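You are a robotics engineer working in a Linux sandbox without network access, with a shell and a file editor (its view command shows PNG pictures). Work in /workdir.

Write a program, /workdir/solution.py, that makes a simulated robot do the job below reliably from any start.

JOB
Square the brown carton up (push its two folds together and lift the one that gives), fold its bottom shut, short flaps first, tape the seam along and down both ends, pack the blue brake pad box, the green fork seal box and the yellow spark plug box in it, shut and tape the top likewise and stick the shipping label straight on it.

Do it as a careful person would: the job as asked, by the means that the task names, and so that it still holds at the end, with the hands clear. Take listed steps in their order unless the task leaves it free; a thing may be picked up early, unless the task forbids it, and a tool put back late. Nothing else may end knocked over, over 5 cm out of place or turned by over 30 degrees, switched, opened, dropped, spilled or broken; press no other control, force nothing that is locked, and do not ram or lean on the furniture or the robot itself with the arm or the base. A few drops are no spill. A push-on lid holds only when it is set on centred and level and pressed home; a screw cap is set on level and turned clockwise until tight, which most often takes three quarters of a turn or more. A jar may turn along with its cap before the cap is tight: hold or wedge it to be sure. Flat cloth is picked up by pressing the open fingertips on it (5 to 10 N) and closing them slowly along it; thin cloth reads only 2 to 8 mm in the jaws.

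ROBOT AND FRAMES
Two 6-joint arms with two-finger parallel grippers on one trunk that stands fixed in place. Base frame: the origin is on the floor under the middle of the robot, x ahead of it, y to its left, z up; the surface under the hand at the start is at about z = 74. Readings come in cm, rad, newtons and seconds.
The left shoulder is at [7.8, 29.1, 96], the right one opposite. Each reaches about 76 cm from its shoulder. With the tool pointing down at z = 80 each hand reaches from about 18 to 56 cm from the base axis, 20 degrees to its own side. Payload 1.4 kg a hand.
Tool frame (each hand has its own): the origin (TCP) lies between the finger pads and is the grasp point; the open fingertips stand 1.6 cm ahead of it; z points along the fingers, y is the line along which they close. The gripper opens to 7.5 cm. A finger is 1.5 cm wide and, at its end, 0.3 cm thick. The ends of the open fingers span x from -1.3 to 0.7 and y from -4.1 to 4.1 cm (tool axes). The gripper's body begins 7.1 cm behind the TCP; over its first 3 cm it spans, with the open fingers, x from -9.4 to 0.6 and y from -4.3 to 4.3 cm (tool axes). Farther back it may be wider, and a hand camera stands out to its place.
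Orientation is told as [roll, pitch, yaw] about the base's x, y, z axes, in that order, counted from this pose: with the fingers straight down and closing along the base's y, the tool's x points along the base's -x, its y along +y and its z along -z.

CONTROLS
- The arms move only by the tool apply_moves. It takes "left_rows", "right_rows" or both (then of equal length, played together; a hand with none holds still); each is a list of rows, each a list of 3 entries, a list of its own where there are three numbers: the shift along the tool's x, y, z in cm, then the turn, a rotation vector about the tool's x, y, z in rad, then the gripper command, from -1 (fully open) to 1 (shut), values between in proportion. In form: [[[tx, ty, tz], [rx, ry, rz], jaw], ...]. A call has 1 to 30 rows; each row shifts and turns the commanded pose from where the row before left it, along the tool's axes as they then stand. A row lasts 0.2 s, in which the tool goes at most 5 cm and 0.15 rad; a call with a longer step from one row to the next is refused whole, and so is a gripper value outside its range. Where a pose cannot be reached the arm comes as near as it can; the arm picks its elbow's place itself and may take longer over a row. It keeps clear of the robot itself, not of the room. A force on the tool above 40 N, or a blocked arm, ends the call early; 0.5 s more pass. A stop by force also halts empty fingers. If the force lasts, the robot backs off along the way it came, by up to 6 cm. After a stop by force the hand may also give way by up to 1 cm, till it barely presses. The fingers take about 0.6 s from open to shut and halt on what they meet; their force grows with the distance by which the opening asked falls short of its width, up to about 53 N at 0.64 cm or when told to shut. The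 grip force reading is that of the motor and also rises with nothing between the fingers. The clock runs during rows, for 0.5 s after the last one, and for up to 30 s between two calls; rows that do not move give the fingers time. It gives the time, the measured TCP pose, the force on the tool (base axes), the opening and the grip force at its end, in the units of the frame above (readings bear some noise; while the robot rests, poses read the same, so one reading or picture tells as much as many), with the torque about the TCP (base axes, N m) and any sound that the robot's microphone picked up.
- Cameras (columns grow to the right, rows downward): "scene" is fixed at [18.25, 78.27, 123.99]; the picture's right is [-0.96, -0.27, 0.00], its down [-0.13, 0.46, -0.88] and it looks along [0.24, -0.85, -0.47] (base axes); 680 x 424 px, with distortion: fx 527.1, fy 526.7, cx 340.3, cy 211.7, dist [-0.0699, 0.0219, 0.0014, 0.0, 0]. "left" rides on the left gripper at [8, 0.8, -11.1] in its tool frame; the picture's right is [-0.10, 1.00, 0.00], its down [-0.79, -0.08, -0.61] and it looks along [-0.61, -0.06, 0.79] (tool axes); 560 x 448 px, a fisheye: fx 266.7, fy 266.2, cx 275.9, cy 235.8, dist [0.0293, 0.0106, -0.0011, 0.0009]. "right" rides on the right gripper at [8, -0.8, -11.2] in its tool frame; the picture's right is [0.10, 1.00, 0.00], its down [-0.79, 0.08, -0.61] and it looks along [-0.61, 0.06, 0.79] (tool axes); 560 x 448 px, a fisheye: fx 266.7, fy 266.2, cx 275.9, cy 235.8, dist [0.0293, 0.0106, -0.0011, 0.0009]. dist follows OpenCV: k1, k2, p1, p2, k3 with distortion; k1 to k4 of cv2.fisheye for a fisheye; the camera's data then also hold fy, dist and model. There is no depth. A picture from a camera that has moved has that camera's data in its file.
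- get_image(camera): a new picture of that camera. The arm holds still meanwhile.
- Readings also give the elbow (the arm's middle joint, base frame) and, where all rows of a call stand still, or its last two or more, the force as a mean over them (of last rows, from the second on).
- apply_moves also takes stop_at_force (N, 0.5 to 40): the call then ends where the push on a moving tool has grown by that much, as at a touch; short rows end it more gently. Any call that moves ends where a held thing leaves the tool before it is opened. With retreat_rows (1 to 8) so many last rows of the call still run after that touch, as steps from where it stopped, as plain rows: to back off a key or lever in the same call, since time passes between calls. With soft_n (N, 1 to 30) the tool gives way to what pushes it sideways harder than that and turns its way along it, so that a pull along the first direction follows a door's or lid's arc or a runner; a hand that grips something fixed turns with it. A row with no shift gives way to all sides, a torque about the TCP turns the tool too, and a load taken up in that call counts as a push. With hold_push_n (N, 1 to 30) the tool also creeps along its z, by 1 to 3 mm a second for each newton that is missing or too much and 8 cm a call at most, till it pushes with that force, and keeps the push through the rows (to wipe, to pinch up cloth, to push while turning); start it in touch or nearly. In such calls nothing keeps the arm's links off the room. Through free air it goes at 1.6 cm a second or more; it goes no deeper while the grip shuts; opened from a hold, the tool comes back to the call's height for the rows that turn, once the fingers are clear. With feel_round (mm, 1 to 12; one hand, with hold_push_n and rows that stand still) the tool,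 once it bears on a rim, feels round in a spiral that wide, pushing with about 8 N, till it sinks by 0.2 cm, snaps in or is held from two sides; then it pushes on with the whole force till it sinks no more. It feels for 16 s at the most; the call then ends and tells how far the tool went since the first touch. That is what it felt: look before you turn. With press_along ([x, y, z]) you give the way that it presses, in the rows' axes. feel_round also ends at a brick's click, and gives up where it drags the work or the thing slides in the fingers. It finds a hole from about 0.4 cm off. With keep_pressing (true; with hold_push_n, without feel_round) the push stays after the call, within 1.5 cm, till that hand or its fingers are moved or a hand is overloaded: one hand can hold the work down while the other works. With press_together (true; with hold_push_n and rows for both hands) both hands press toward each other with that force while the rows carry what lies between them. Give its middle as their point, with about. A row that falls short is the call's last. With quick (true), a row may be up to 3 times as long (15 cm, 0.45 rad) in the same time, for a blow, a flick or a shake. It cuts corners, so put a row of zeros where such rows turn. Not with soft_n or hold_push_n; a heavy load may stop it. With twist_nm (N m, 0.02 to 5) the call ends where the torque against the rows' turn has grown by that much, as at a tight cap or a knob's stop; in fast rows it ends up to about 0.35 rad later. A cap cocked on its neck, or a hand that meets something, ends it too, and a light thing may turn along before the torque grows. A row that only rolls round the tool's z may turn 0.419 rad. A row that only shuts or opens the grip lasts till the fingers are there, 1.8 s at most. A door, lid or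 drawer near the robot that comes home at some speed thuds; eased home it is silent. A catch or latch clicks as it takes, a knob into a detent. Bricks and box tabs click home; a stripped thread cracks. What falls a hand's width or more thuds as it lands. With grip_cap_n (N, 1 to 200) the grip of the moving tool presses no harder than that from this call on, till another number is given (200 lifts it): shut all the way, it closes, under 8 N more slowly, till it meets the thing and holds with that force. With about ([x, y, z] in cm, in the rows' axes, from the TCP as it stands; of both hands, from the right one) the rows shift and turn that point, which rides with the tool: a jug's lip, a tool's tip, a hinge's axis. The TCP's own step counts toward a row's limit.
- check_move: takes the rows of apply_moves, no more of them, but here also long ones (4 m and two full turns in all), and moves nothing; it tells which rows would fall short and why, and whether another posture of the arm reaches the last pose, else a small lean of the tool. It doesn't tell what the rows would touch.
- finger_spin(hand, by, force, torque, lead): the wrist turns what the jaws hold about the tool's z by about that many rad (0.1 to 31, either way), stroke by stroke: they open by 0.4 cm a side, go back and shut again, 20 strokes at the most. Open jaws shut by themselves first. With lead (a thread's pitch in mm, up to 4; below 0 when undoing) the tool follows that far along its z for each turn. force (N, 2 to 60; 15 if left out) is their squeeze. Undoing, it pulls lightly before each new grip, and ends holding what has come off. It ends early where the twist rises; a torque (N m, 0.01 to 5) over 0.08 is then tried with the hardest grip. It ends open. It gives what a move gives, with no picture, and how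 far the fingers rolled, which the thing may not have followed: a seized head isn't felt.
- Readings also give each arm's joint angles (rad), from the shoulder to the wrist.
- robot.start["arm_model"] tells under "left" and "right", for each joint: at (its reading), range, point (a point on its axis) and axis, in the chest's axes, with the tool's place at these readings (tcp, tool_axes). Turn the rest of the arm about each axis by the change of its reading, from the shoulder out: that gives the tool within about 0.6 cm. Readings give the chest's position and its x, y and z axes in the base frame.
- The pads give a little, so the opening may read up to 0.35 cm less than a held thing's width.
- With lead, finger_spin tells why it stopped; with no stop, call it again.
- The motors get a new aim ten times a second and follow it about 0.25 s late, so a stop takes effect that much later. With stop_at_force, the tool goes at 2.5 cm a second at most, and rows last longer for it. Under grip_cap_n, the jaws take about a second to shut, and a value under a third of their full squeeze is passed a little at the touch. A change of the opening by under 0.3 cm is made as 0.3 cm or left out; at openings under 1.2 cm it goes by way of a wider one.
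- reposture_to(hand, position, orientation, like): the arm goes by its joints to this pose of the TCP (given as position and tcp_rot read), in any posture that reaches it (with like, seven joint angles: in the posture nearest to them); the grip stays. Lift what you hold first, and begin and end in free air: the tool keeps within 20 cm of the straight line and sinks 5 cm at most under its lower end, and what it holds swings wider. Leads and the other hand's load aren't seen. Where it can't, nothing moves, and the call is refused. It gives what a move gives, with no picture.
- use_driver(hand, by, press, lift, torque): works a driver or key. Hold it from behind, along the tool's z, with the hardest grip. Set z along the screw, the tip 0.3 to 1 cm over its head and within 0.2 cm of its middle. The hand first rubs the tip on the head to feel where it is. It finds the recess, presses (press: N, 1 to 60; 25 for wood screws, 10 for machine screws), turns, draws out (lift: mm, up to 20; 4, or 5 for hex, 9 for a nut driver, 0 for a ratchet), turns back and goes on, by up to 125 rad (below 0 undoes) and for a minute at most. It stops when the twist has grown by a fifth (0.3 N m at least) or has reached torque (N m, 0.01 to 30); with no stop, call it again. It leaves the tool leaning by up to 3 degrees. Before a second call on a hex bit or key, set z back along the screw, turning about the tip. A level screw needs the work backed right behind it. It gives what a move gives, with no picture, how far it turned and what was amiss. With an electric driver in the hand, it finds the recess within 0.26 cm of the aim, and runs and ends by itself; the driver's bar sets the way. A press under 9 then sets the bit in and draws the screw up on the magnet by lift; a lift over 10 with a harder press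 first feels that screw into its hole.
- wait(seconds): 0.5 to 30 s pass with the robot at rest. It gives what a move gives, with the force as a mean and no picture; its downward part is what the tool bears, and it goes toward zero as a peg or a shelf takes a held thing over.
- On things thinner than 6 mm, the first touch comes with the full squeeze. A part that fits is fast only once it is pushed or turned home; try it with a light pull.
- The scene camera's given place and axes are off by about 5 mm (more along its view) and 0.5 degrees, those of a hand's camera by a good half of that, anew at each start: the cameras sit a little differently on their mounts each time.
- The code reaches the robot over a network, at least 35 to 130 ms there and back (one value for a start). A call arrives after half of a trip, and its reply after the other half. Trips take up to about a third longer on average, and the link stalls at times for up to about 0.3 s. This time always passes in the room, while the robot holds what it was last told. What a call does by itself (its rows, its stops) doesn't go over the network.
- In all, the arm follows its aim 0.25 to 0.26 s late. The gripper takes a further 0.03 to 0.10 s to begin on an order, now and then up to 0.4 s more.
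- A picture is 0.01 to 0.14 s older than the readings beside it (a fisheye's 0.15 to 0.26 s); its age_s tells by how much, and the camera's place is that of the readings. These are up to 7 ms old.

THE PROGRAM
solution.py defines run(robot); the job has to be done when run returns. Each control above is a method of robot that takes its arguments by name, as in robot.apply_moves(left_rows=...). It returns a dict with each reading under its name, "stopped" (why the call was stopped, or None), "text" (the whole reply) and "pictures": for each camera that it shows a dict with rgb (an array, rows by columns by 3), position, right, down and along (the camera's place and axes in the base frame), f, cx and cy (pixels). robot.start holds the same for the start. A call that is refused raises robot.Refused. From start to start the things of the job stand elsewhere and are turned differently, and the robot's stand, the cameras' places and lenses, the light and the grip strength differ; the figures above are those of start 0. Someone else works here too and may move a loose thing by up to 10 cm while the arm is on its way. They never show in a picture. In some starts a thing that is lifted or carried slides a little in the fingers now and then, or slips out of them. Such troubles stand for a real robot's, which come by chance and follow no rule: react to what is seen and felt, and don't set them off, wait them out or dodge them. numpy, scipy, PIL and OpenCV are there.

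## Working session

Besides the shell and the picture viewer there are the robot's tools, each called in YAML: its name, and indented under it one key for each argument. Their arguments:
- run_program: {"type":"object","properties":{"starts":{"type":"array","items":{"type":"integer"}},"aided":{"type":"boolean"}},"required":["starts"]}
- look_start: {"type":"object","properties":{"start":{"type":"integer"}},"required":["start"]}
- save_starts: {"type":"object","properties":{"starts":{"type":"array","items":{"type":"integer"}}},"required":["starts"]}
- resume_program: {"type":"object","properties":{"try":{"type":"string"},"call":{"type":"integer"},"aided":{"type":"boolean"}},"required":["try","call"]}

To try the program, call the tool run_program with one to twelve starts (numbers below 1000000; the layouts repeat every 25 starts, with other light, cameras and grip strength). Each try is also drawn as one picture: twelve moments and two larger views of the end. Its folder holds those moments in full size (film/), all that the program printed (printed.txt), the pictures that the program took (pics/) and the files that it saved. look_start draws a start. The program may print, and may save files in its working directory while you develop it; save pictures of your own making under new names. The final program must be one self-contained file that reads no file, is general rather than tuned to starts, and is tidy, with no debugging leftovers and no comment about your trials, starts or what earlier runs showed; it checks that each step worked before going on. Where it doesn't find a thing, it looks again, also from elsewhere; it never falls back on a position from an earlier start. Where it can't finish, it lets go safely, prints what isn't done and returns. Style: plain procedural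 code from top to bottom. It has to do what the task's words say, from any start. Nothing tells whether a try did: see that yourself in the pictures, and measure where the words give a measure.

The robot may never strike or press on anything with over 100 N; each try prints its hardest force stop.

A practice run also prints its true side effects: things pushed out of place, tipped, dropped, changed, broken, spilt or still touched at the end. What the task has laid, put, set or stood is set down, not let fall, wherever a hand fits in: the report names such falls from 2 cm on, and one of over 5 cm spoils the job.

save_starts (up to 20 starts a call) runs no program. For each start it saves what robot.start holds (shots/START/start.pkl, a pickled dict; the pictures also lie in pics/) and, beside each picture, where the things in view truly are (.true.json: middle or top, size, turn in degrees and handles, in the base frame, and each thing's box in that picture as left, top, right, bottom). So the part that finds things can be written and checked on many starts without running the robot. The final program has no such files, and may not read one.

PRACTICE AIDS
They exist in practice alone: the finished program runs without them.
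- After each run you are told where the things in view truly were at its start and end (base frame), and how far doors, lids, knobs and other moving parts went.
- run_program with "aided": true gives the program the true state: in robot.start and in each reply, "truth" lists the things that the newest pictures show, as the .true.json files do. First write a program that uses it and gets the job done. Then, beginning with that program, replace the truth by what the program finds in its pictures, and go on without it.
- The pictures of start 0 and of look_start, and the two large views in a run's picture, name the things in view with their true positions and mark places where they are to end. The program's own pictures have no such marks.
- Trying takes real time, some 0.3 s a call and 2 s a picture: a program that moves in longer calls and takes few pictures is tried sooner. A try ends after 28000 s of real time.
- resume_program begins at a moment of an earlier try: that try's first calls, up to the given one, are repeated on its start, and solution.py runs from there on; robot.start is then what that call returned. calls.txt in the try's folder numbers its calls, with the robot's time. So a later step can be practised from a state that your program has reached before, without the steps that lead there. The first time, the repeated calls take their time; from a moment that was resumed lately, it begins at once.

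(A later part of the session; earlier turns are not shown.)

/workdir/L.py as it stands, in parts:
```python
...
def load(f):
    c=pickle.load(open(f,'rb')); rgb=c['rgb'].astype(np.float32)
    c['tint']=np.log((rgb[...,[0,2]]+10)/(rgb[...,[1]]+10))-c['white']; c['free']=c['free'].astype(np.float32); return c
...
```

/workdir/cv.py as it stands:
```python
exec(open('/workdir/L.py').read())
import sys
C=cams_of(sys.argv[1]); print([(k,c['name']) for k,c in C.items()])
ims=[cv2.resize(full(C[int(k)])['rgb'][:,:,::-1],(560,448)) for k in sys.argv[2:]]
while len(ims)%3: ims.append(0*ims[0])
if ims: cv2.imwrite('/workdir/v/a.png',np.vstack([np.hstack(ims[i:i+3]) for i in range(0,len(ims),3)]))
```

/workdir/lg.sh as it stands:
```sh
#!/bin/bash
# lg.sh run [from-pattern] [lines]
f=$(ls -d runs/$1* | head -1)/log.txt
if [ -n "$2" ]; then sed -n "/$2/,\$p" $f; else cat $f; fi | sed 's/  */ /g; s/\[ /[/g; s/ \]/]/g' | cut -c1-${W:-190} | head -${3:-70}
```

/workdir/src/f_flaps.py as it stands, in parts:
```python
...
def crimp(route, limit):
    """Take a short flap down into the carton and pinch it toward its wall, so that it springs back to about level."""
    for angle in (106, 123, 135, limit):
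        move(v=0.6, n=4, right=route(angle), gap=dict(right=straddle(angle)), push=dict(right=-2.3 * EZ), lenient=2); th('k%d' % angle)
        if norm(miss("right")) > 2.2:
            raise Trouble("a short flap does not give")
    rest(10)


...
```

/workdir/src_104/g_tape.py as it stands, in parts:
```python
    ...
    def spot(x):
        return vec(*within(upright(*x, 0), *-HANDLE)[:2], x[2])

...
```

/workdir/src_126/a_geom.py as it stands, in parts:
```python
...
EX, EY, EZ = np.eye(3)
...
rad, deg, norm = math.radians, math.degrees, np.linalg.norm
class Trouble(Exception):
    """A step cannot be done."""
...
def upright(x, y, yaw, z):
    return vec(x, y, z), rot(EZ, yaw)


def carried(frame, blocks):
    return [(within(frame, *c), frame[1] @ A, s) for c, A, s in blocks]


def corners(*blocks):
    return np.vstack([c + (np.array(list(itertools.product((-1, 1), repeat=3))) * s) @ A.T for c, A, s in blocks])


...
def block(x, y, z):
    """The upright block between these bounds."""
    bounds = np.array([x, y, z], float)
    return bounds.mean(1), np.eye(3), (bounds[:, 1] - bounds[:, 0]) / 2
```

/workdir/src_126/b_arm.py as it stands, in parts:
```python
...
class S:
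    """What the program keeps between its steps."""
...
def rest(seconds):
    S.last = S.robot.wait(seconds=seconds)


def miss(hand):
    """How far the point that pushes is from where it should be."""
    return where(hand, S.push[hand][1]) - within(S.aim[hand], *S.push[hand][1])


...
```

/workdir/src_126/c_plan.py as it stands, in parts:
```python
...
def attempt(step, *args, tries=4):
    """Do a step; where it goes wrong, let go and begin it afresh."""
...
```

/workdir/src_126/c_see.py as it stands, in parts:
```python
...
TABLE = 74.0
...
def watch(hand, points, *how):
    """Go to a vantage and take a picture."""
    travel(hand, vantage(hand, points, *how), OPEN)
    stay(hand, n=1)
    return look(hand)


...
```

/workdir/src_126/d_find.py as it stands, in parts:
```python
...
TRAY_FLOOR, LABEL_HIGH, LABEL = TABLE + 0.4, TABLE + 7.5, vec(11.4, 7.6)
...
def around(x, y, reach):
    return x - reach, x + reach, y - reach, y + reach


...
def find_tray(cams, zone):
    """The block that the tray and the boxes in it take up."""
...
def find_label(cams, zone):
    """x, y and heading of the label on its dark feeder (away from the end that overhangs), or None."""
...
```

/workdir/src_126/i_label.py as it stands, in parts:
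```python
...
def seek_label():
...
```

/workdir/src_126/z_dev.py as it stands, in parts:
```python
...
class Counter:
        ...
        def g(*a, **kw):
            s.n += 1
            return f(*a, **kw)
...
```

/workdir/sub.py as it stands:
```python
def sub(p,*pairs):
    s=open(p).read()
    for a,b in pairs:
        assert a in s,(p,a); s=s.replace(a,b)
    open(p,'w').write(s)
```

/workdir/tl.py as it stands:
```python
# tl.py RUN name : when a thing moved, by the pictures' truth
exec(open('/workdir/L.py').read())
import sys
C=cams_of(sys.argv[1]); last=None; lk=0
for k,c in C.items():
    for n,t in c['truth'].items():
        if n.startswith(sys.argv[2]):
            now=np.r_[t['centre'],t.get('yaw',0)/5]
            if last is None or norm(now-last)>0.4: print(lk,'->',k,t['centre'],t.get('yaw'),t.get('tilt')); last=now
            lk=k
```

resume_program:
  try: "126_start328"
  call: 180
  aided: true

```text
start 328: the program ran to its end; ended at 722 s after 204 calls; force stops 0; side effects: none; picture: runs/127_start328/film.png
truly, at the start (base frame, cm): brown carton middle [53.0, -15.6, 74.2], turned -90.0 degrees; blue brake pad box middle [49.1, 7.1, 75.8], turned -176.0 degrees; brown carton inside top [48.6, -15.5, 81.8], turned -90.0 degrees; green fork seal box middle [48.4, 22.0, 75.7], turned -177.0 degrees; yellow spark plug box middle [48.2, 14.6, 75.7], turned -175.0 degrees; shipping label middle [64.0, 10.8, 81.5], turned -106.0 degrees; brown carton front bottom flap middle [44.1, -15.5, 74.2], turned to 0.0 degrees (shut 90.0, open 0.0); brown carton left bottom flap middle [44.5, -12.0, 74.8], turned to 0.0 degrees (shut 90.0, open 0.0); brown carton back bottom flap middle [44.1, -30.5, 75.1], turned to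 0.0 degrees (shut 90.0, open 0.0); brown carton left wall middle [53.0, -12.0, 74.8], turned to 2.0 degrees (shut 90.0, open 0.0); brown carton back wall middle [53.0, -30.5, 75.1], turned to 178.0 degrees (shut 90.0, open 0.0); brown carton left top flap middle [61.5, -12.1, 74.8], turned to 0.0 degrees (shut 90.0, open 0.0); brown carton front top flap middle [61.9, -15.6, 74.2], turned to 0.0 degrees (shut 90.0, open 0.0); brown carton back top flap middle [61.8, -30.6, 75.1], turned to 0.0 degrees (shut 90.0, open 0.0); orange spares tray middle [48.6, 14.6, 74.7], turned 94.0 degrees
truly, at the end (base frame, cm): brown carton middle [40.9, -27.1, 86.6], turned -54.0 degrees; blue brake pad box middle [49.1, 7.1, 75.8], turned -176.0 degrees; brown carton inside top [47.1, -22.5, 91.1], turned -54.0 degrees; green fork seal box middle [48.4, 22.0, 75.7], turned -177.0 degrees; yellow spark plug box middle [48.2, 14.6, 75.7], turned -175.0 degrees; shipping label middle [64.0, 10.8, 81.5], turned -106.0 degrees; brown carton front bottom flap middle [43.2, -25.4, 94.3], turned to 46.6 degrees (shut 90.0, open 0.0); brown carton left bottom flap middle [42.9, -16.9, 91.0], turned to 95.6 degrees (shut 90.0, open 0.0); brown carton left wall middle [40.7, -13.7, 86.6], turned to 87.9 degrees (shut 90.0, open 0.0); brown carton right bottom flap middle [51.7, -28.7, 91.0], turned to 94.1 degrees (shut 90.0, open 0.0); brown carton back bottom flap middle [51.4, -20.1, 94.3], turned to 46.9 degrees (shut 90.0, open 0.0); brown carton right wall middle [53.9, -31.8, 86.6], turned to 87.9 degrees (shut 90.0, open 0.0); brown carton front top flap middle [41.0, -27.0, 77.8], turned to 1.1 degrees (shut 90.0, open 0.0); brown carton back wall middle [53.7, -18.5, 86.6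], turned to 92.1 degrees (shut 90.0, open 0.0); brown carton left top flap middle [40.7, -13.7, 78.2], turned to -0.0 degrees (shut 90.0, open 0.0); brown carton right top flap middle [53.9, -31.8, 78.2], turned to -0.0 degrees (shut 90.0, open 0.0)
truly, parts that move: brown carton front bottom flap turns from 90 (shut) to 0 (open) degrees: 0 at the start, -2.3 to 82.3 on the way, 46.6 at the end; brown carton left bottom flap turns from 90 (shut) to 0 (open) degrees: 0 at the start, -0.4 to 157.7 on the way, 95.6 at the end; brown carton back bottom flap turns from 90 (shut) to 0 (open) degrees: 0 at the start, -1.7 to 81.1 on the way, 46.9 at the end; brown carton left wall turns from 90 (shut) to 0 (open) degrees: 2 at the start, 2 to 135 on the way, 87.9 at the end; brown carton back wall turns from 90 (shut) to 0 (open) degrees: 178 at the start, 45 to 178 on the way, 92.1 at the end; brown carton left top flap turns from 90 (shut) to 0 (open) degrees: 0 at the start, 0 to 0 on the way, -0 at the end; brown carton front top flap turns from 90 (shut) to 0 (open) degrees: 0 at the start, 0 to 1.5 on the way, 1.1 at the end; brown carton back top flap turns from 90 (shut) to 0 (open) degrees: 0 at the start, 0 to 1.5 on the way, 0.6 at the end
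```

```bash
cd /workdir && W=200 ./lg.sh 127_start328 "== start_short" 44 | tail -30
```

```text
bent #230 [42.0, -28.0, 86.6] -54.0 90 lb=49 bt=1 ft=1 lw=89 R[43.4 -17. 94.4] e[0.2 -0.2 0.1] F[-3 1 3] g0.2 d1.7/2
back #232 [41.8, -27.6, 86.7] -54.0 90 lb=30 bt=1 ft=2 lw=89 R[42.5 -15.7 95.4] e[-0. 0. 0.1] F[4 -1 1] g0.2 d0.4/1
free #234 [41.8, -27.6, 86.6] -54.0 90 lb=26 bt=1 ft=2 lw=89 R[43.9 -17.6 98.9] e[0.3 -0.2 0.1] F[-4 1 -2] g3.0 d0.4/1
decide pinch a flap [25.87 -1.06] 0.76
carton [0.04 0.32 1.51 92.44] [0.87 0.28 0.95] [0.88 0.99] err [-0.07 0.67 0.] spread 0.14 sq 88.8
pinch #248 [41.7, -27.4, 86.6] -54.0 90 lb=26 bt=1 ft=1 lw=89 R[54.6 -31.4 95.5] e[-0.1 0. -0.4] F[1 0 3] g0.2 d0.9/1
bent #249 [41.2, -27.0, 86.6] -54.0 90 lb=26 rb=49 bt=2 ft=1 lw=90 R[52.1 -28.4 94.1] e[-0.5 0.2 -0.2] F[0 0 4] g0.2 d1.6/3
back #251 [41.6, -27.4, 86.8] -53.0 90 lb=26 rb=30 bt=2 ft=1 lw=88 R[53.2 -29.7 95.2] e[-0.1 -0.1 -0.1] F[-2 -1 -1] g0.2 d0.4/1
free #253 [41.7, -27.4, 86.6] -54.0 90 lb=26 rb=26 bt=2 ft=1 lw=88 R[52.3 -27.8 98.8] e[0.1 0.1 -0.] F[0 1 -2] g3.0 d1.4/1
== push_short_flaps 152
carton [-0.17 -0.03 -1.37 92.18] [0.9 0.73 0.92] [0.82 0.97 1.] err [-0.19 0.49 0.] spread 0.06 sq 88.2
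plan fold a short flap 1.0 -15:[-22, 6, 18] 30:[-22, 6, 18] 50:[-22, 6, 18] 70:[-22, 6, 18] 100:[-22, 6, 18] 125:[-23, 7, 20]
plan fold a short flap 0.99 -15:[18, 14] 40:[17, 7] 65:[17, 7] 90:[14, 8] 123:[12, 9] 152:[11, 8]
carton [0.01 0.03 0.8 92.44] [0.88 0.88 0.89] [0.9 0.99 0.99] err [-0.18 0.53 0.] spread 0.10 sq 88.2
a0 #270 [41.3, -26.8, 86.6] -54.0 90 lb=32 rb=37 ft=1 lw=86 L[40.2 -17.5 97.] e[0.2 -0.1 0.1] F[-4 3 0] g0.0 d1.4/2 R[50.9 -31.5 96.2] e[-0.5 0.9 -0.1] F[5 -3 2] g2.8 d0.9/1
a12 #271 [41.3, -26.8, 86.6] -54.0 90 lb=41 rb=42 ft=1 lw=86 L[40.6 -18.2 96.5] e[-0. 0. -0.3] F[-4 4 2] g0.0 d1.6/2 R[50.8 -31.4 96.] e[-0.3 0.6 0.2] F[2 -1 2] g3.7 d1.8/4
a30 #272 [41.3, -26.8, 86.6] -54.0 90 bb=-1 fb=-1 lb=54 rb=53 ft=1 lw=86 L[41.1 -19.1 95.6] e[-0.2 0.2 -0.4] F[-4 6 3] g0.0 d2.1/3 R[50.6 -31. 95.1] e[-0.3 0.6 0.3] F[-3 1 2] g4.9 d1.7/4
a52 #273 [41.4, -27.1, 86.6] -54.0 90 bb=-2 fb=-2 lb=69 rb=70 ft=1 lw=87 L[41.7 -20.1 94.2] e[-0.2 0.1 -0.3] F[-4 5 2] g0.0 d2.8/4 R[50.6 -30.7 93.2] e[-0.5 0.9 0.2] F[-5 0 1] g6.5 d1.5/2
a75 #274 [41.5, -27.2, 86.6] -54.0 90 bb=-2 fb=-2 lb=86 rb=84 ft=1 lw=87 L[42.4 -20.6 92.5] e[0.2 -0.1 -0.1] F[-4 4 2] g0.0 d3.7/6 R[50.6 -30.8 91.6] e[-0.7 0.9 0.3] F[-3 1 3] g7.2 d2.0/3
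a90 #275 [41.5, -27.2, 86.6] -54.0 90 bb=-2 fb=-2 lb=99 rb=99 ft=1 lw=87 L[42.3 -20.4 91.2] e[0.1 0.1 -0.2] F[-3 3 2] g0.0 d3.7/6 R[50.6 -30.9 89.9] e[-0.7 0.7 -0.2] F[-2 0 4] g7.2 d2.2/3
a125 #276 [41.5, -27.2, 86.6] -54.0 90 bb=-2 fb=-2 lb=126 rb=100 ft=1 lw=87 L[41.7 -19.5 88.6] e[0.1 0.1 -0.2] F[-3 4 2] g0.0 d3.8/7 R[50.6 -30.9 89.8] e[-0.7 0.7 -0.4] F[-2 2 3] g7.2 d2.0/3
k106 #277 [41.5, -27.2, 86.6] -54.0 90 bb=-2 fb=-2 lb=127 rb=106 ft=1 lw=87 L[41.7 -19.5 88.5] e[0. 0.2 -0.4] F[-3 3 2] g0.0 d3.6/7 R[50.6 -31. 89.2] e[-0.6 0.6 -0.1] F[0 0 3] g6.9 d1.9/2
k123 #278 [41.5, -27.1, 86.6] -54.0 90 bb=-2 fb=-2 lb=128 rb=122 ft=1 lw=87 L[41.6 -19.4 88.4] e[-0. 0.3 -0.4] F[-2 2 2] g0.0 d3.5/7 R[50.9 -31.4 87.8] e[-0.4 0.4 0.1] F[-6 2 1] g6.3 d1.7/2
k135 #279 [41.2, -26.9, 86.6] -53.0 90 bb=-2 fb=-2 lb=128 rb=135 ft=1 lw=88 L[41.5 -19.3 88.2] e[-0.1 0.4 -0.6] F[-2 2 1] g0.0 d3.3/6 R[51. -31.4 87.7] e[-0.5 0.7 -0.2] F[-6 3 1] g3.9 d1.6/2
k152 #280 [40.9, -26.7, 86.6] -54.0 90 bb=-1 fb=-1 lb=128 rb=155 ft=1 lw=88 L[41.4 -19.2 88.1] e[-0.2 0.5 -0.8] F[-2 2 1] g0.0 d3.1/6 R[51. -31.8 87.5] e[-0.8 0.9 -0.5] F[-6 2 0] g2.0 d1.8/2
free #285 [41.5, -28.1, 86.6] -52.0 90 bb=-1 fb=-1 lb=77 rb=94 ft=1 lw=88 L[41.1 -18.9 96.2] e[-0. 0. -0.1] F[3 -3 -2] g0.0 d1.4/2 R[51.6 -31.7 94.9] e[0.2 0.1 0.1] F[-5 1 -2] g7.0 d0.7/2
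carton [-0.38 -0.51 1.96 92.43 73.89 96.19] [0.87 0.71 0.89] [0.98 0.95 0.98] err [-0.21 0.52 0.] spread 0.09 sq 88.4
== crimp_left_flap 152
carton [-0.04 -0.03 -0.79 91.89] [0.7 0.84 0.85] [0.95 0.97 1.] err [-0.25 0.49 0.] spread 0.03 sq 88.4
plan fold a short flap 0.97 90:[11, 9] 123:[11, 9] 152:[10, 12]
```

```bash
cd /workdir && grep -h "^k1[0-9][0-9]" runs/12[0-7]_*/log.txt | sed 's/  */ /g; s/\[ /[/g; s/ \]/]/g' | python3 -c "
import sys,re,numpy as np,collections
D=collections.defaultdict(list)
for l in sys.stdin:
    m=re.search(r'R\[.*?\] e\[(.*?)\] F\[(.*?)\] g([\d.]+)',l); e=np.array(m.group(1).split(),float)
    D[l.split()[0]].append((np.linalg.norm(e),e[2],float(m.group(3))))
for k,v in D.items():
    v=np.array(v); print(k,len(v),'norm',np.sort(v[:,0])[-6:].round(1),'z',np.sort(v[:,1])[-5:].round(1),'gap',np.sort(v[:,2])[[0,1,-4,-3,-2,-1]])
"; W=250 ./lg.sh 126_start334 "checkpoint toptaped" 14; cat src/i_label.py
```

```text
k106 48 norm [0.8 0.8 0.8 0.8 0.9 1.2] z [0.2 0.3 0.3 0.4 0.5] gap [6.7 6.7 7.  7.  7.  7. ]
k123 48 norm [0.6 0.7 0.7 0.7 0.7 2.2] z [0.3 0.3 0.3 0.3 1.9] gap [6.3 6.3 6.5 6.6 6.6 6.6]
k135 48 norm [1.2 1.2 1.2 1.3 1.4 1.7] z [-0.1 -0.1 -0.1  0.1  1.6] gap [3.6 3.6 3.9 4.  4.2 4.4]
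k152 28 norm [1.4 1.4 1.4 1.4 1.6 1.8] z [-0.4 -0.4 -0.3 -0.2  1.6] gap [1.9 1.9 2.1 2.1 2.2 3.4]
k148 20 norm [1.  1.  1.1 1.1 1.1 1.2] z [-0.4 -0.4 -0.4 -0.3 -0.2] gap [2.4 2.4 2.7 2.7 2.7 2.8]
checkpoint toptaped call 983
== stick_label
carton [-0.02 0.1 -0.11 87.44] [0.84 0.46 0.64] [1. 0.97 0.99] err [-0.55 1.01 0.07] spread 0.10 sq 87.7
label [66.95 -7.92 20.81] 0.49 0.05
label [67.49 -9.55 19.67] 0.47 0.11
label [81.23 -25.74 -43.79] 0.14 0.37
TROUBLE the label was not found on its feeder
== stick_label
carton [0.04 -0.07 0.11 87.12] [0.78 0.44 0.64] [0.99 0.96 0.99] err [-0.51 0.94 0.08] spread 0.13 sq 87.7
label [67.02 -8.13 17.98] 0.49 0.04
label [69.22 -9.65 17.08] 0.47 0.15
label [80.37 -18.24 64.03] 0.13 0.38
TROUBLE the label was not found on its feeder
== stick_label


# ---------------------------------------------------------------- the label

PINCH = LABEL[0] / 2 - 1.4      # from the label's middle to the fingertips that hold it
SHEET = [(np.zeros(3), np.eye(3), vec(*LABEL, 0.02) / 2)]


def seek_label():
    x, y = S.spot["label"][:2]
    for how in ((12, 18, 0), (16, 24, 30), (16, 24, -30)):
        found = find_label([watch("left", corners(block((x - 9, x + 9), (y - 9, y + 9), (LABEL_HIGH, LABEL_HIGH))), *how)], around(x, y, 22))
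        if found is not None:
            return note_label(found)
    raise Trouble("the label was not found on its feeder")


def pinching(label, by, droop, yaw):
    """The left hand's pose on a label's end: shifted, leaning down along the label, and turned from its length."""
    return at(within(label, *(by - PINCH * EX)), label[1] @ rot(EY, droop) @ tool(yaw, 90, -90), TIP)


def take_label():
    """Pinch the label's overhanging end with the left hand and peel it up off its feeder."""
    travel("right", PARK["right"])
    seek_label()
    label, blocks = upright(*S.spot["label"], LABEL_HIGH), surroundings("label")
    pose_at = lambda x, back, up=0: pinching(label, vec(-back * cos(x[1]), -back * sin(x[1]), up), *x)
    peel = ((1, 1), (2.5, 3), (4, 6), (4, 10), (4, 15))
    x = decide("take the label", lambda x: (ease("left", pose_at(x, *a), blocks, 3.0, touching=True) for a in ((0, 0), (3.5, 0), *peel[2:])), (14, 0), (4, 14))
    approach("left", pose_at(x, 3.5), 3.0)
    move(v=0.7, left=pose_at(x, 0))
    settle("left")
    if not shut("left", 200, -0.5, 0.3):
        raise Trouble("the fingers do not close on the label")
    S.grip = x[1]
    del S.room["label"]
    carry("left", "label", vec(0, 0, 1.6) + np.array([(a, -b * 0.6, b) for a in (-4, 0, 4) for b in (3, 6, 8.5)]))
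    play(dict(left=[goal for a, b in itertools.pairwise(((0, 0), *peel)) for goal in line(pose_at(x, *a), pose_at(x, *b), 5)])); lab('peeled')


def label_place():
    """The label's axes where it is to be: on the top, on the near side of the seam, with x toward the right end."""
    return world((vec(-2.8, 0, TOP), rot(EZ, -90)))


def laying(high, back, askew=(0, 0, 0)):
    """The left hand's pose while it lays the label, which it holds this far ahead, to the left and turned."""
    return pinching(label_place(), vec(-back - askew[0], -askew[1], high), 20, S.grip - askew[2])


def sight_label():
    """See with the right hand's camera how the label hangs from the left hand."""
    tip, axes = within(label_place(), -PINCH, 0, 9), label_place()[1]

    def sheet(x):
        R = axes @ rot(EZ, x[2]) @ rot(EY, x[3])
        return carried((tip + axes @ (x[0], x[1], x[4]) + R @ (PINCH, 0, 0), R), SHEET)

    prior = vec(0, 0, 0, 30, 0)
    cam = watch("right", corners(*sheet(prior)), 4, 16)
    tip = where("left")
    x, shares = fit(lambda x: (sheet(x), [cam]), prior, prior, (0.6, 0.6, 6, 8, 0.3), [whiteness(cam)], (30, 20, 12, 7, 4, 3), 0.5)
    log("hanging", x, shares)
    if shares[0] < 0.3:
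        carry("left", None)
        raise Trouble("the label is not in the fingers")
    return x[:3]


def dab(pose_at, along, force):
    move(v=1, right=pose_at(along, 1.5))
    move(v=0.5, right=pose_at(along), push=dict(right=bearable("right", pose_at(along), -force * EZ)), lenient=2); lab('dab')


def stick_label():
    """Lay the label on the top, hold it down with the right hand while the left lets go, and press it on all along."""
    if not S.thing["left"]:
        to_work()
        take_label()
    approach("left", laying(9, 0))
    askew = sight_label()
    confirm(2.5, 0.8)
    blocks, beside = surroundings(), figure("left", laying(0.5, 0, askew), 1.2)
    pose_for = lambda x, along, high=0.0: fingertips(within(label_place(), along, 0, high), EZ, leaning(x), 3.0)
    judge = lambda x: (ease("right", pose_for(x, *a), blocks, 3.0, beside, True) for a in ((4.5, 0), (1, 0), (1, 3)))
    x = decide("press the label on", judge, (0, 0, heading(label_place()[1][:, 0])), (10, 10, 15))
    pose_at = functools.partial(pose_for, x)
    make_room("left", laying(0.5, 0, askew))
    move(v=1, left=laying(7, -3, askew))
    settle("left")
    play(dict(left=[laying(high, math.sqrt(9.9**2 - high**2) - 10, askew) for high in np.linspace(7, 0.5, 16)[1:]])); lab('laid')
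    carry("left", None)
    approach("right", pose_at(4, 3), 3.0)
    for along, force in ((4, 8), (1, 14), (-1, 8), (-3, 8), (-4.8, 8), (2.5, 8), (4.8, 8)):
        dab(pose_at, along, force)
        if along == 1:
            stay("left", gap=dict(left=1.2))
            move(v=0.3, left=laying(0.7, 5, askew)); lab('off')
            lift_left()
        move(v=0.7, n=3, right=pose_at(along, 1.5), push=dict(right=np.zeros(3)))
    move(v=2, right=pose_at(along, 6))


def check_label():
    middle, axes = label_place()
    cam = watch("right", corners(*carried(label_place(), SHEET)), 8, 18)
    x, share = refine([cam], [whiteness(cam)], SHEET, vec(*middle[:2], heading(axes[:, 0])), middle[2], (25, 15, 8, 5, 3, 3), 0.5)
    log("stuck", x - vec(*middle[:2], heading(axes[:, 0])), share)
    if share < 0.5 or abs(wrap(x[2] - heading(axes[:, 0]))) > 6:
        raise Trouble("the label is not seen to lie straight on the top")
```

```bash
cd /workdir && python3 - <<'EOF'
from sub import sub
sub('src/f_flaps.py',('if norm(miss("right")) > 2.2:\n            raise Trouble("a short flap does not give")\n    rest(10)','if norm(miss("right")) > 2.5 or miss("right")[2] > 1.1:\n            raise Trouble("a short flap does not give")\n    rest(10)'))
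EOF
python3 cv.py 126_start334 | tr -d "'" | grep -o "([0-9]*, [a-z]*)" | awk 'NR<=16 || NR>100' | tr '\n' ' ' | cut -c1-1500; echo; grep -n "^label" runs/126_start334/log.txt | head -3; grep -n "label" src/y_run.py; python3 tl.py 126_start334 label | head
```

```text
(4, scene) (7, left) (10, left) (13, left) (16, left) (19, left) (22, left) (25, left) (28, left) (31, left) (34, left) (38, right) (41, right) (44, right) (47, right) (51, right) (386, scene) (387, left) (388, right) (391, right) (394, right) (399, right) (411, right) (414, right) (424, scene) (425, left) (426, right) (430, right) (446, scene) (447, left) (448, right) (450, right) (472, scene) (473, left) (474, right) (478, scene) (479, left) (480, right) (488, scene) (489, left) (490, right) (497, scene) (498, left) (499, right) (502, scene) (503, left) (504, right) (511, scene) (512, left) (513, right) (517, scene) (518, left) (519, right) (527, scene) (528, left) (529, right) (536, scene) (537, left) (538, right) (541, scene) (542, left) (543, right) (552, scene) (553, left) (554, right) (558, scene) (559, left) (560, right) (567, scene) (568, left) (569, right) (588, scene) (589, left) (590, right) (594, left) (596, left) (618, right) (632, scene) (633, left) (634, right) (643, right) (647, scene) (648, left) (649, right) (653, left) (660, right) (677, right) (691, scene) (692, left) (693, right) (703, right) (707, scene) (708, left) (709, right) (713, left) (720, right) (743, right) (760, scene) (761, left) (762, right) (774, right) (778, scene) (779, left) (780, right) (784, scene) (785, left) (786, right) (796, scene) (797, left) (798, right) (818, scene) (819, left) (820, right) (824, scene) (825, left) (826, right) (829, scene) (830, left) (831, right) (844, scene) 

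7:label [ 65.99  -7.54 -16.92] 0.39 0.73
401:label [66.95 -7.92 20.81] 0.49 0.05
402:label [67.49 -9.55 19.67] 0.47 0.11
27:def label_carton():
28:    attempt(stick_label)
29:    check_label()
53:       ("stick the label on", label_carton)]
0 -> 10 [61.0, 17.2, 77.7] -93.0 0
```

```bash
cd /workdir && cat src/y_run.py; cat L.py
```

```text
# ---------------------------------------------------------------- the job

def get_ready():
    """Calibrate, find the things, choose places for the carton, and set the gun down out of its way."""
    flat = S.spot["flat"] = calibrate()
    x, y = flat[:2]
    S.spot["corner"] = vec(x - 15, y - 63, 0)
    note_carton(lying(*flat, 2), (2, STRAIGHT, STRAIGHT))
    S.room["table"] = [block((x - 20, 120), (-130, 80), (60, TABLE))]
    S.room["leaflet"] = [block((x + 23, 120), (y - 35, y + 30), (TABLE, TABLE + 24))]
    S.room["unseen"] = [block((x - 20, 120), (-130, 80), (TABLE, TABLE + 8))]
    attempt(seek_supplies, x - 2, y + 30)
    attempt(seek_gun, x + 3, y - 39)
    del S.room["unseen"]
    S.spot["work"], S.spot["turning"] = free_place(max(46, x - 5), -23, 125, 18), free_place(max(44, x - 7), -18, 92, 25)
    S.spot["rest"] = gun_rest(flat); log('spots', *[f'{k} {S.spot[k].round()}' for k in ('work', 'turning', 'gun', 'rest')])
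    attempt(move_gun, S.spot["rest"])


def turn_upright():
    attempt(tip_over, 0)
    stand_up()


def label_carton():
    attempt(stick_label)
    check_label()


def tidy_up():
    """Set down a box that is still held, put the gun back and draw the hands clear."""
    for hand in HANDS:
        if S.thing[hand] in BOXES:
            attempt(hand_on, hand, S.thing[hand])
    if "home" in S.spot:
        travel("left", PARK["left"])
        attempt(move_gun, S.spot["home"])
    for hand in HANDS:
        attempt(travel, hand, PARK[hand])


JOB = [("find the things", get_ready),
       ("square the carton up", lambda: attempt(square_up, itertools.cycle((1.0, 0.7, 1.3)), tries=6)),
       ("stand it on its top", stand_up),
       ("fold its bottom shut", lambda: fold_flaps(152)),
       ("tape its bottom", lambda: attempt(tape, 5.8)),
       ("turn it upright", turn_upright),
       *((f"pack the {name} box", functools.partial(attempt, pack, name)) for name in BOXES),
       ("fold its top shut", lambda: fold_flaps(148)),
       ("tape its top", lambda: attempt(tape, 4.9)),
       ("stick the label on", label_carton)]


def run(robot):
    begin(robot)
    for k, (_, step) in enumerate(JOB):
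        try:
            step()
        except (Trouble, robot.Refused) as trouble:
            print(f"Stopped, as {trouble}. Not done:", ", ".join(what for what, _ in JOB[k:]))
            let_go()
            break
    try:
        tidy_up()
    except (Trouble, robot.Refused) as trouble:
        print(f"Stopped, as {trouble}. Not done: put the tape gun back and draw the hands clear")
import glob, json
for _f in sorted(glob.glob('/workdir/src/*.py')): exec(compile(open(_f).read(), _f, 'exec'))
def log(*a): print(*a)
def load(f):
    c=pickle.load(open(f,'rb')); rgb=c['rgb'].astype(np.float32)
    c['tint']=np.log((rgb[...,[0,2]]+10)/(rgb[...,[1]]+10))-c['white']; c['free']=c['free'].astype(np.float32); return c
def draw(c,blocks,col=(0,255,0),im=None,k=2):
    if im is None: im=cv2.resize(c['rgb'][:,:,::-1],None,fx=k,fy=k,interpolation=cv2.INTER_CUBIC)
    P,T=edge_points(blocks,edge_samples(blocks,0.4))
    i,px,n=outline(c,blocks,P,T)
    for p in px: cv2.circle(im,tuple(np.round((p+0.5)*k-0.5).astype(int)),1,col,-1)
    return im
def cams_of(run):
    d=glob.glob(f'/workdir/runs/{run}*')[0]; out={}
    with open(d+'/cams.pkl','rb') as f:
        while True:
            try: c=pickle.load(f)
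            except EOFError: break
            out[c['n']]=dict(c,dir=d)
    return out
def full(c):
    import os
    c=dict(c); rgb=cv2.imdecode(c['png'],1); c['rgb']=rgb; rgb=rgb.astype(np.float32)
    c['tint']=np.log((rgb[...,[0,2]]+10)/(rgb[...,[1]]+10))-c['white']; c['free']=np.unpackbits(c['free']).reshape(rgb.shape[:2]).astype(np.float32)
    for k,v in c['state'].items(): setattr(S,k,v)
    return c
```

```bash
cd /workdir && head -14 runs/126_start334/log.txt | cut -c1-200; python3 cv.py 126_start334 | tr -d "'" | grep -o "([0-9]*, [a-z]*)" | awk 'NR>=13 && NR<=30' | tr '\n' ' '; python3 cv.py 126_start334 | tr -d "'" | grep -o "([0-9]*, [a-z]*)" | tail -24 | tr '\n' ' '; grep -n "def seek_supplies" -A42 src/*.py | cut -d- -f3- | cut -c1-220
```

```text
flat carton 48.5 -19.0 0.0 0.68
regain left True 0.3/1
regain right True 0.1/1
calibration [ 47.26 -11.16   0.54] [0.85 1.   0.98 0.97 0.8  1.   0.99 0.93 0.97 0.99 0.96 0.89 0.93 1.   0.92 0.99 1.   0.97 0.89 0.86 0.99]
== seek_supplies 45.255974439734125 18.837730171380187
tray [40.88 16.29  3.69] [16.11 23.9 ]
label [ 65.99  -7.54 -16.92] 0.39 0.73
== seek_gun 50.255974439734125 -50.16226982861981
gun 1 [ 67.03 -49.58  -3.61] 0.83 0.78 0.95
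decide set the gun down [ 36.3  -62.46  28.15] 1.0
spots work [ 46. -23. 125.] turning [ 44. -18.  92.] gun [ 67. -50.  -4.] rest [ 55. -56.  28.]
== move_gun
gun 1 [ 67.2  -49.49  -3.3 ] 0.88 0.85 0.95
take 0 [20.  0.  0.] 1.0
(41, right) (44, right) (47, right) (51, right) (54, right) (57, right) (60, right) (63, right) (66, right) (70, left) (73, right) (76, right) (79, right) (92, right) (96, scene) (97, left) (98, right) (105, scene) (987, scene) (988, left) (989, right) (993, left) (996, left) (1000, left) (1004, scene) (1005, left) (1006, right) (1010, left) (1013, left) (1017, left) (1023, scene) (1024, left) (1025, right) (1029, left) (1032, left) (1036, left) (1042, scene) (1043, left) (1044, right) (1048, left) (1051, left) (1055, left) src/h_pack.py:18:def seek_supplies(x, y):
    """Find the tray and the label's feeder round a place."""
    tray = label = None
    for how in ((14, 32, 20), (10, 34, 50), (18, 30, -10)):
        cams = [watch("left", corners(block((x - 16, x + 20), (y - 14, y + 14), (TABLE, TABLE + 4))), *how)]
        tray = tray or find_tray(cams, around(x, y, 30))
        label = find_label(cams, around(x + 12, y, 26)) if label is None else label
        if tray is not None and label is not None:
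            S.room["tray"], S.room["boxes"] = [tray], [(tray[0] + EZ, tray[1], tray[2] + (-1.5, -1.5, 1))]
            return note_label(label)
    raise Trouble("the tray and the label were not both found")


def footing(x):
    """The axes of a box at x, y and heading, on the tray or on the bench."""
    return upright(*x, TRAY_FLOOR if clearance(vec(*x[:2], TRAY_FLOOR)[None], S.room["tray"])[0] < 0 else TABLE)


def note_box(name, x, size):
    S.spot[name], S.size[name], S.room[name] = x, size, [(*shifted(footing(x), size[2] / 2 * EZ), size / 2)]


def seek_box(name):
    """Look for a box where it should lie, then farther afield. Its neighbours are noted too."""
    x, y = S.spot.get(name, S.room["tray"][0][0])[:2]
    near, unseen = "left" if y > -8 else "right", list(BOXES)[list(BOXES).index(name):]
    for hand, reach, turned in ((near, 10, 0), (near, 14, 35), (other(near), 16, 0), (near, 22, -30), (near, 22, 10)):
        travel(other(hand), PARK[other(hand)])
        cam = watch(hand, corners(block((x - reach, x + reach), (y - reach, y + reach), (TABLE, TABLE))), 10, 15 + reach / 2, turned)
        for each, found in [(each, find_box(cam, each, around(x, y, reach + 14))) for each in unseen]:
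            if found:
                note_box(each, *found)
                unseen.remove(each)
        if name not in unseen and all(each in S.room for each in unseen):
            return S.room.pop("boxes", None)
    if name in unseen:
        raise Trouble(f"the {name} box was not found")


def holding(x, grip, up=0.0):
    return at(within(footing(x), -grip[1], 0, 1.2 + up), tool(x[2], grip[0]), TIP)
```

```bash
cd /workdir && python3 cv.py 126_start334 70 993 996 1000 987 >/dev/null
```

```text
(no output)
```

View /workdir/v/a.png

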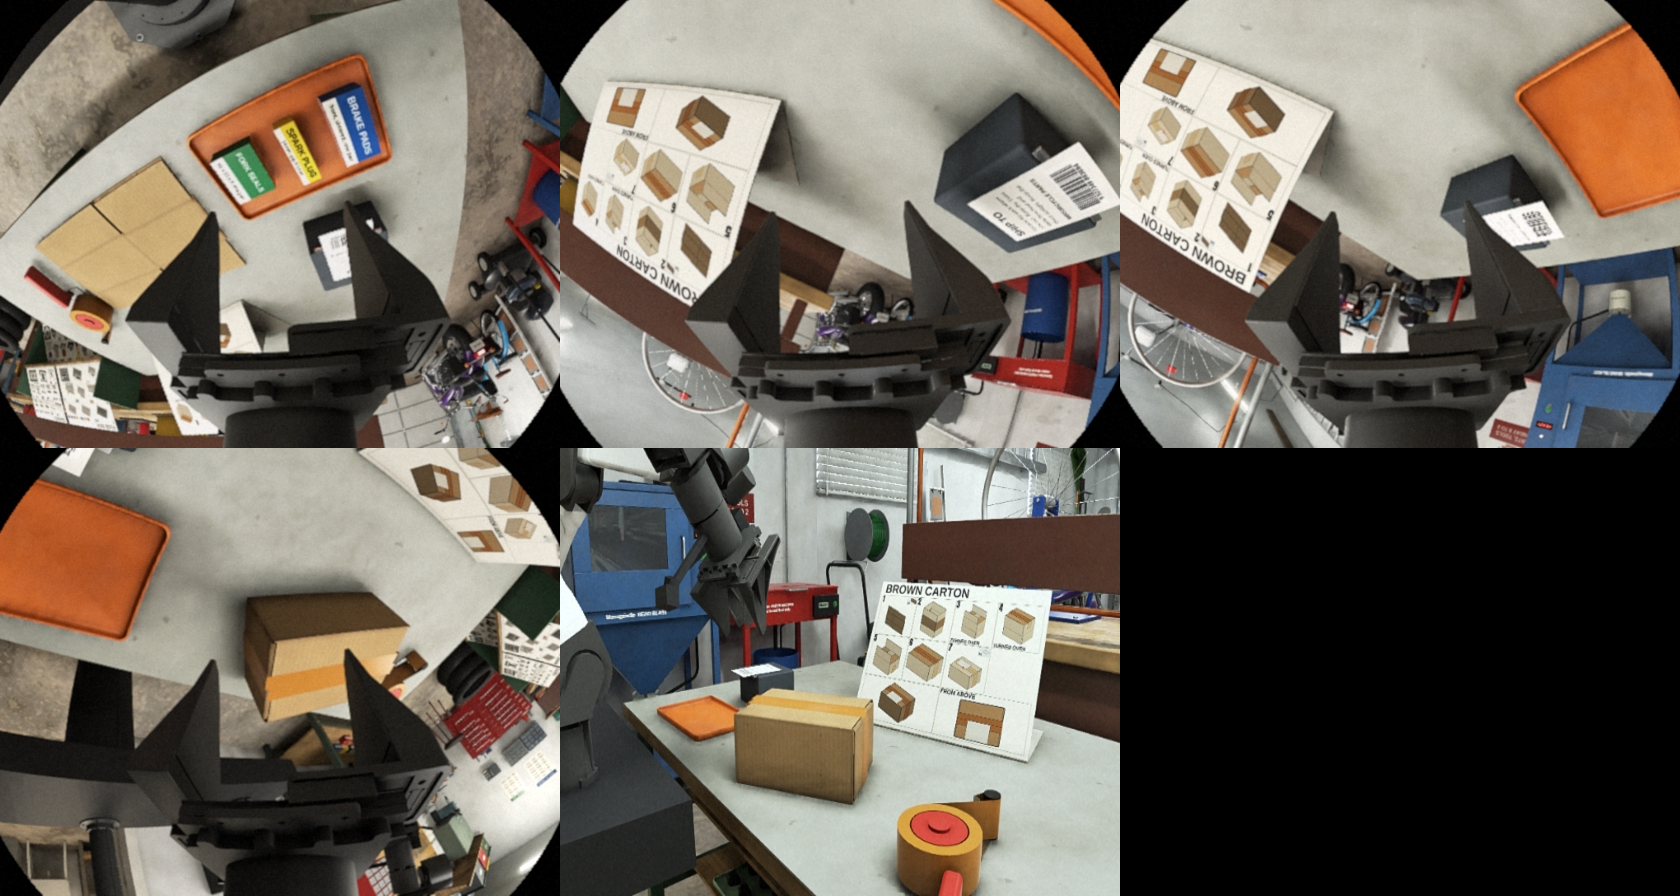

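```bash
cd /workdir && ls shots | tr '\n' ' '; python3 - <<'EOF'
import json,glob,numpy as np
for d in sorted(glob.glob('shots/*'),key=lambda s:int(s.split('/')[1]))[:25]:
    T={}
    for f in glob.glob(d+'/pics/*.true.json'):
        j=json.load(open(f)); 
        for t in (j if isinstance(j,list) else j.get('things',[])): T[t['name']]=t
    g=lambda n: np.array(T[n].get('middle',T[n].get('top'))[:2]) if n in T else np.array([np.nan]*2)
    print(d[6:], (g('shipping label')-g('orange spares tray')).round(), g('shipping label').round(), end=' | ')
EOF
grep -n "def note_label" -A8 src/h_pack.py; grep -n "def vantage" -A40 src/c_see.py | cut -d- -f2- | head -60
```

```text
0 1 10 11 12 13 14 15 16 17 18 19 2 20 21 22 23 24 3 4 5 6 7 8 9 13:def note_label(x):
14-    S.spot["label"], S.room["feeder"] = x, carried(upright(*x, 0), [block((-3.5, 8.6), (-6, 6), (TABLE, LABEL_HIGH))])
15-    S.room["label"] = carried(upright(*x, LABEL_HIGH), [block((-5.8, 0), (-3.9, 3.9), (-0.3, 0.1))])
16-
17-
18-def seek_supplies(x, y):
19-    """Find the tray and the label's feeder round a place."""
20-    tray = label = None
21-    for how in ((14, 32, 20), (10, 34, 50), (18, 30, -10)):
99:def vantage(hand, points, back, high, turned=0.0):
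    """A free pose from which the hand's camera sees the points: about this far back from them toward the shoulder,
    or turned from that way, and this high over them."""
    eye, middle = S.eye[hand], np.mean(points, axis=0)
    blocks, beside = surroundings(), mate(hand)
    yaw = heading(middle - (6, 30 * side_of(hand), 0)) + turned
    pose_at = lambda x: at(middle + rot(EZ, yaw) @ x[3:], tool(*x[:3]), eye["mount"][0])

    def judge(x):
        cam = placed(eye, S.cal[hand], pose_at(x))
        yield 4 * np.mean(np.clip(sample(eye["room"], project(cam, points)) / 15, 0, 1)) - 3
        yield 4 * ease(hand, pose_at(x), blocks, OPEN, beside) - 4.6

    return pose_at(choose(judge, (yaw, deg(math.atan2(back, high)) - 15, 0, -back, 0, high), (25, 15, 35, 4, 4, 3), 300, 0.3)[0])


def watch(hand, points, *how):
    """Go to a vantage and take a picture."""
    travel(hand, vantage(hand, points, *how), OPEN)
    stay(hand, n=1)
    return look(hand)


def likeness(cam, colour):
    """1 where the picture has this colour, falling to 0 at the bench's grey and as far off in any other way."""
    d = cam["tint"] - np.float32(colour)
    way = unit(colour).astype(np.float32)
    return np.clip(1 - np.hypot(d @ way, 1.5 * (d @ (way[::-1] * np.float32((1, -1))))) / norm(colour), 0, 0.8).astype(np.float32) / 0.8


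def hued(cam, hue, width=22):
    """1 where the picture has a strong colour of this hue."""
    a, b = cam["tint"][..., 0], cam["tint"][..., 1]
    off = np.abs(wrap(np.degrees(np.arctan2(b, a)) - hue))
    return (np.clip((width - off) / 10 + 0.5, 0, 1) * np.clip((np.hypot(a, b) - 0.15) / 0.25, 0, 1)).astype(np.float32)


def edge_samples(blocks, step):
    """Points on the blocks' edges: block number, place in half sizes, and the axis that the edge runs along."""
    out = []
    for k, (_, _, s) in enumerate(blocks):Traceback (most recent call last):
  File "<stdin>", line 8, in <module>
  File "<stdin>", line 7, in <lambda>
TypeError: 'NoneType' object is not subscriptable
```

```bash
cd /workdir && python3 - <<'EOF'
import json,glob,numpy as np
for d in sorted(glob.glob('shots/*'),key=lambda s:int(s.split('/')[1]))[:25]:
    T={}
    for f in glob.glob(d+'/pics/*.true.json'):
        j=json.load(open(f)); 
        for t in (j if isinstance(j,list) else j.get('things',[])): T[t['name']]=t
    def g(n):
        if n not in T: return np.array([np.nan]*2)
        for k,v in T[n].items():
            if isinstance(v,list) and len(v)==3 and k not in('size',): return np.array(v[:2])
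    print(d[6:], (g('shipping label')-g('orange spares tray')).round(), g('shipping label').round(), end=' | ')
EOF
```

```text
0 [16. -0.] [55. 21.] | 1 [nan nan] [60. 13.] | 2 [17. -7.] [63. -3.] | 3 [15. -4.] [64. 11.] | 4 [ 18. -15.] [64. -3.] | 5 [17. -5.] [54. -2.] | 6 [nan nan] [63. -4.] | 7 [ 17. -13.] [63.  6.] | 8 [16. -2.] [57.  7.] | 9 [16.  2.] [58. 17.] | 10 [18. -4.] [58.  2.] | 11 [nan nan] [53.  3.] | 12 [nan nan] [55. 21.] | 13 [nan nan] [58. 10.] | 14 [15. -6.] [65.  8.] | 15 [16. -6.] [62. 11.] | 16 [nan nan] [60. 15.] | 17 [ 15. -18.] [58. -7.] | 18 [18. -8.] [58. 14.] | 19 [nan nan] [59.  1.] | 20 [ 16. -13.] [56. 10.] | 21 [nan nan] [65.  8.] | 22 [18. -4.] [60. 13.] | 23 [16. -7.] [60. 17.] | 24 [20.  3.] [54. 16.] | 
```

```bash
cd /workdir && python3 - <<'EOF'
from sub import sub
s=open('src/h_pack.py').read()
a=s.index('def note_label'); b=s.index('def footing')
new='''def seek_tray(x, y):
    for how in ((14, 32, 20), (10, 34, 50), (18, 30, -10)):
        tray = find_tray([watch("left", corners(block((x - 16, x + 16), (y - 14, y + 14), (TABLE, TABLE + 4))), *how)], around(x, y, 30))
        if tray is not None:
            S.room["tray"], S.room["boxes"] = [tray], [(tray[0] + EZ, tray[1], tray[2] + (-1.5, -1.5, 1))]
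            return
    raise Trouble("the tray was not found")


'''
open('src/h_pack.py','w').write(s[:a]+new+s[b:])
s=open('src/i_label.py').read()
a=s.index('def seek_label'); b=s.index('def pinching')
new='''def seek_label():
    """Look for the label till two sightings agree: where it was last seen, or else beyond the tray."""
    last = S.spot.get("label")
    for how in ((12, 20, 0), (14, 22, 30), (16, 24, -30), (12, 26, 0), (16, 24, 50), (10, 18, 15)):
        (x, y), reach = (S.room["tray"][0][0][:2] + (17, -6), 13) if last is None else (last[:2], 9)
        cam = watch("left", corners(block((x - 9, x + 9), (y - reach, y + reach), (LABEL_HIGH, LABEL_HIGH))), *how)
        found, before = find_label([cam], around(x, y, 13 + reach)), last
        if found is not None and before is not None and norm(found[:2] - before[:2]) < 3 and abs(found[2] - before[2]) < 10:
            S.spot["label"], S.room["feeder"] = found, carried(upright(*found, 0), [block((-3.5, 8.6), (-6, 6), (TABLE, LABEL_HIGH))])
            S.room["label"] = carried(upright(*found, LABEL_HIGH), [block((-5.8, 0), (-3.9, 3.9), (-0.3, 0.1))])
            return
        last = found
    raise Trouble("the label was not found on its feeder")


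'''
open('src/i_label.py','w').write(s[:a]+new+s[b:])
sub('src/y_run.py',('    attempt(seek_supplies, x - 2, y + 30)\n','    attempt(seek_tray, x - 2, y + 30)\n    attempt(seek_label)\n'))
EOF
grep -n "note_label\|seek_supplies" -r src dev *.py | grep -v "^solution"; for s in 319 321; do grep -n -B3 -A3 "!!.*force\|N on the tool\|40 N" runs/126_start$s/log.txt | sed 's/  */ /g' | cut -c1-230 | head -12; echo; done; grep -h "force" runs/126_start319/calls.txt | grep -i "stop" | head -3 | cut -c1-300
```

```text
386-decide press the label on [ 0. 0. -57.82] 1.0
387-laid #1003 L[ 40.3 -20. 85.3] e[-0.1 -0.2 0.3] F[-1 0 1] g0.0 R[ 47.1 -22.8 96. ] e[ 0.1 0.7 -0. ] F[-3 0 -1] g7.5 [42.6, -23.6, 85.2] yaw -148.0 tilt 2 [84.5, 85.9] [51.6, -17.7, 79.2]
388-dab #1007 L[ 40.3 -20. 85.2] e[-0.1 -0.2 0.2] F[ 2 -2 1] g0.0 R[ 44.8 -27.2 84.5] e[-0.2 -0.1 -0.1] F[ 0 0 10] g3.0 [42.6, -23.6, 85.1] yaw -148.0 tilt 0 [84.5, 85.8] [51.6, -17.7, 79.2]
389: !! 1010 ['1.3/1', '4.3/4'] stopped in row 3 (right hand): the force on the tool passed its limit at 40 N (the readings are from after the stop); the commanded pose is now the measured one
390-regain left True 0.0/0
391-regain right True 0.0/0
392-dab #1013 L[ 40.3 -20. 85.2] e[-0.1 -0.2 0.1] F[ 3 -4 -3] g0.0 R[ 43.4 -24.6 84.4] e[-0.1 -0. -0.2] F[ 2 1 10] g3.0 [42.6, -23.6, 85.1] yaw -148.0 tilt 0 [84.5, 85.8] [51.6, -17.7, 79.2]

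462-decide press the label on [ 0. 0. -53.78] 1.0
463-laid #1143 L[ 43.3 -23.6 85.3] e[0.2 0.1 0.2] F[ 1 -1 1] g0.0 R[ 48.5 -25.2 96.2] e[-0. 0.4 -0.2] F[-3 -1 -2] g7.5 [46.1, -26.7, 85.1] yaw -143.0 tilt 2 [84.4, 85.8] [54.1, -20.3, 79.2]
464-dab #1148 L[ 43.3 -23.6 85.2] e[0.1 0.1 0.2] F[ 3 -2 1] g0.0 R[ 47.9 -30.7 84.5] e[-0.1 -0.2 -0.1] F[ 3 -1 13] g3.0 [46.1, -26.7, 85.1] yaw -143.0 tilt 0 [84.5, 85.8] [54.1, -20.3, 79.2]
465: !! 1151 ['1.7/1', '4.9/5'] stopped in row 3 (right hand): the force on the tool passed its limit at 40 N (the readings are from after the stop); the commanded pose is now the measured one
466-regain left True 0.1/0
467-regain right True 0.0/0
468-dab #1154 L[ 43.4 -23.6 85.2] e[0.2 0.1 0.1] F[-1 0 -1] g0.0 R[ 46.1 -28.3 84.4] e[-0.1 -0.2 -0.1] F[ 2 -2 12] g3.0 [46.1, -26.7, 85.1] yaw -143.0 tilt 0 [84.5, 85.8] [54.1, -20.3, 79.2]
```

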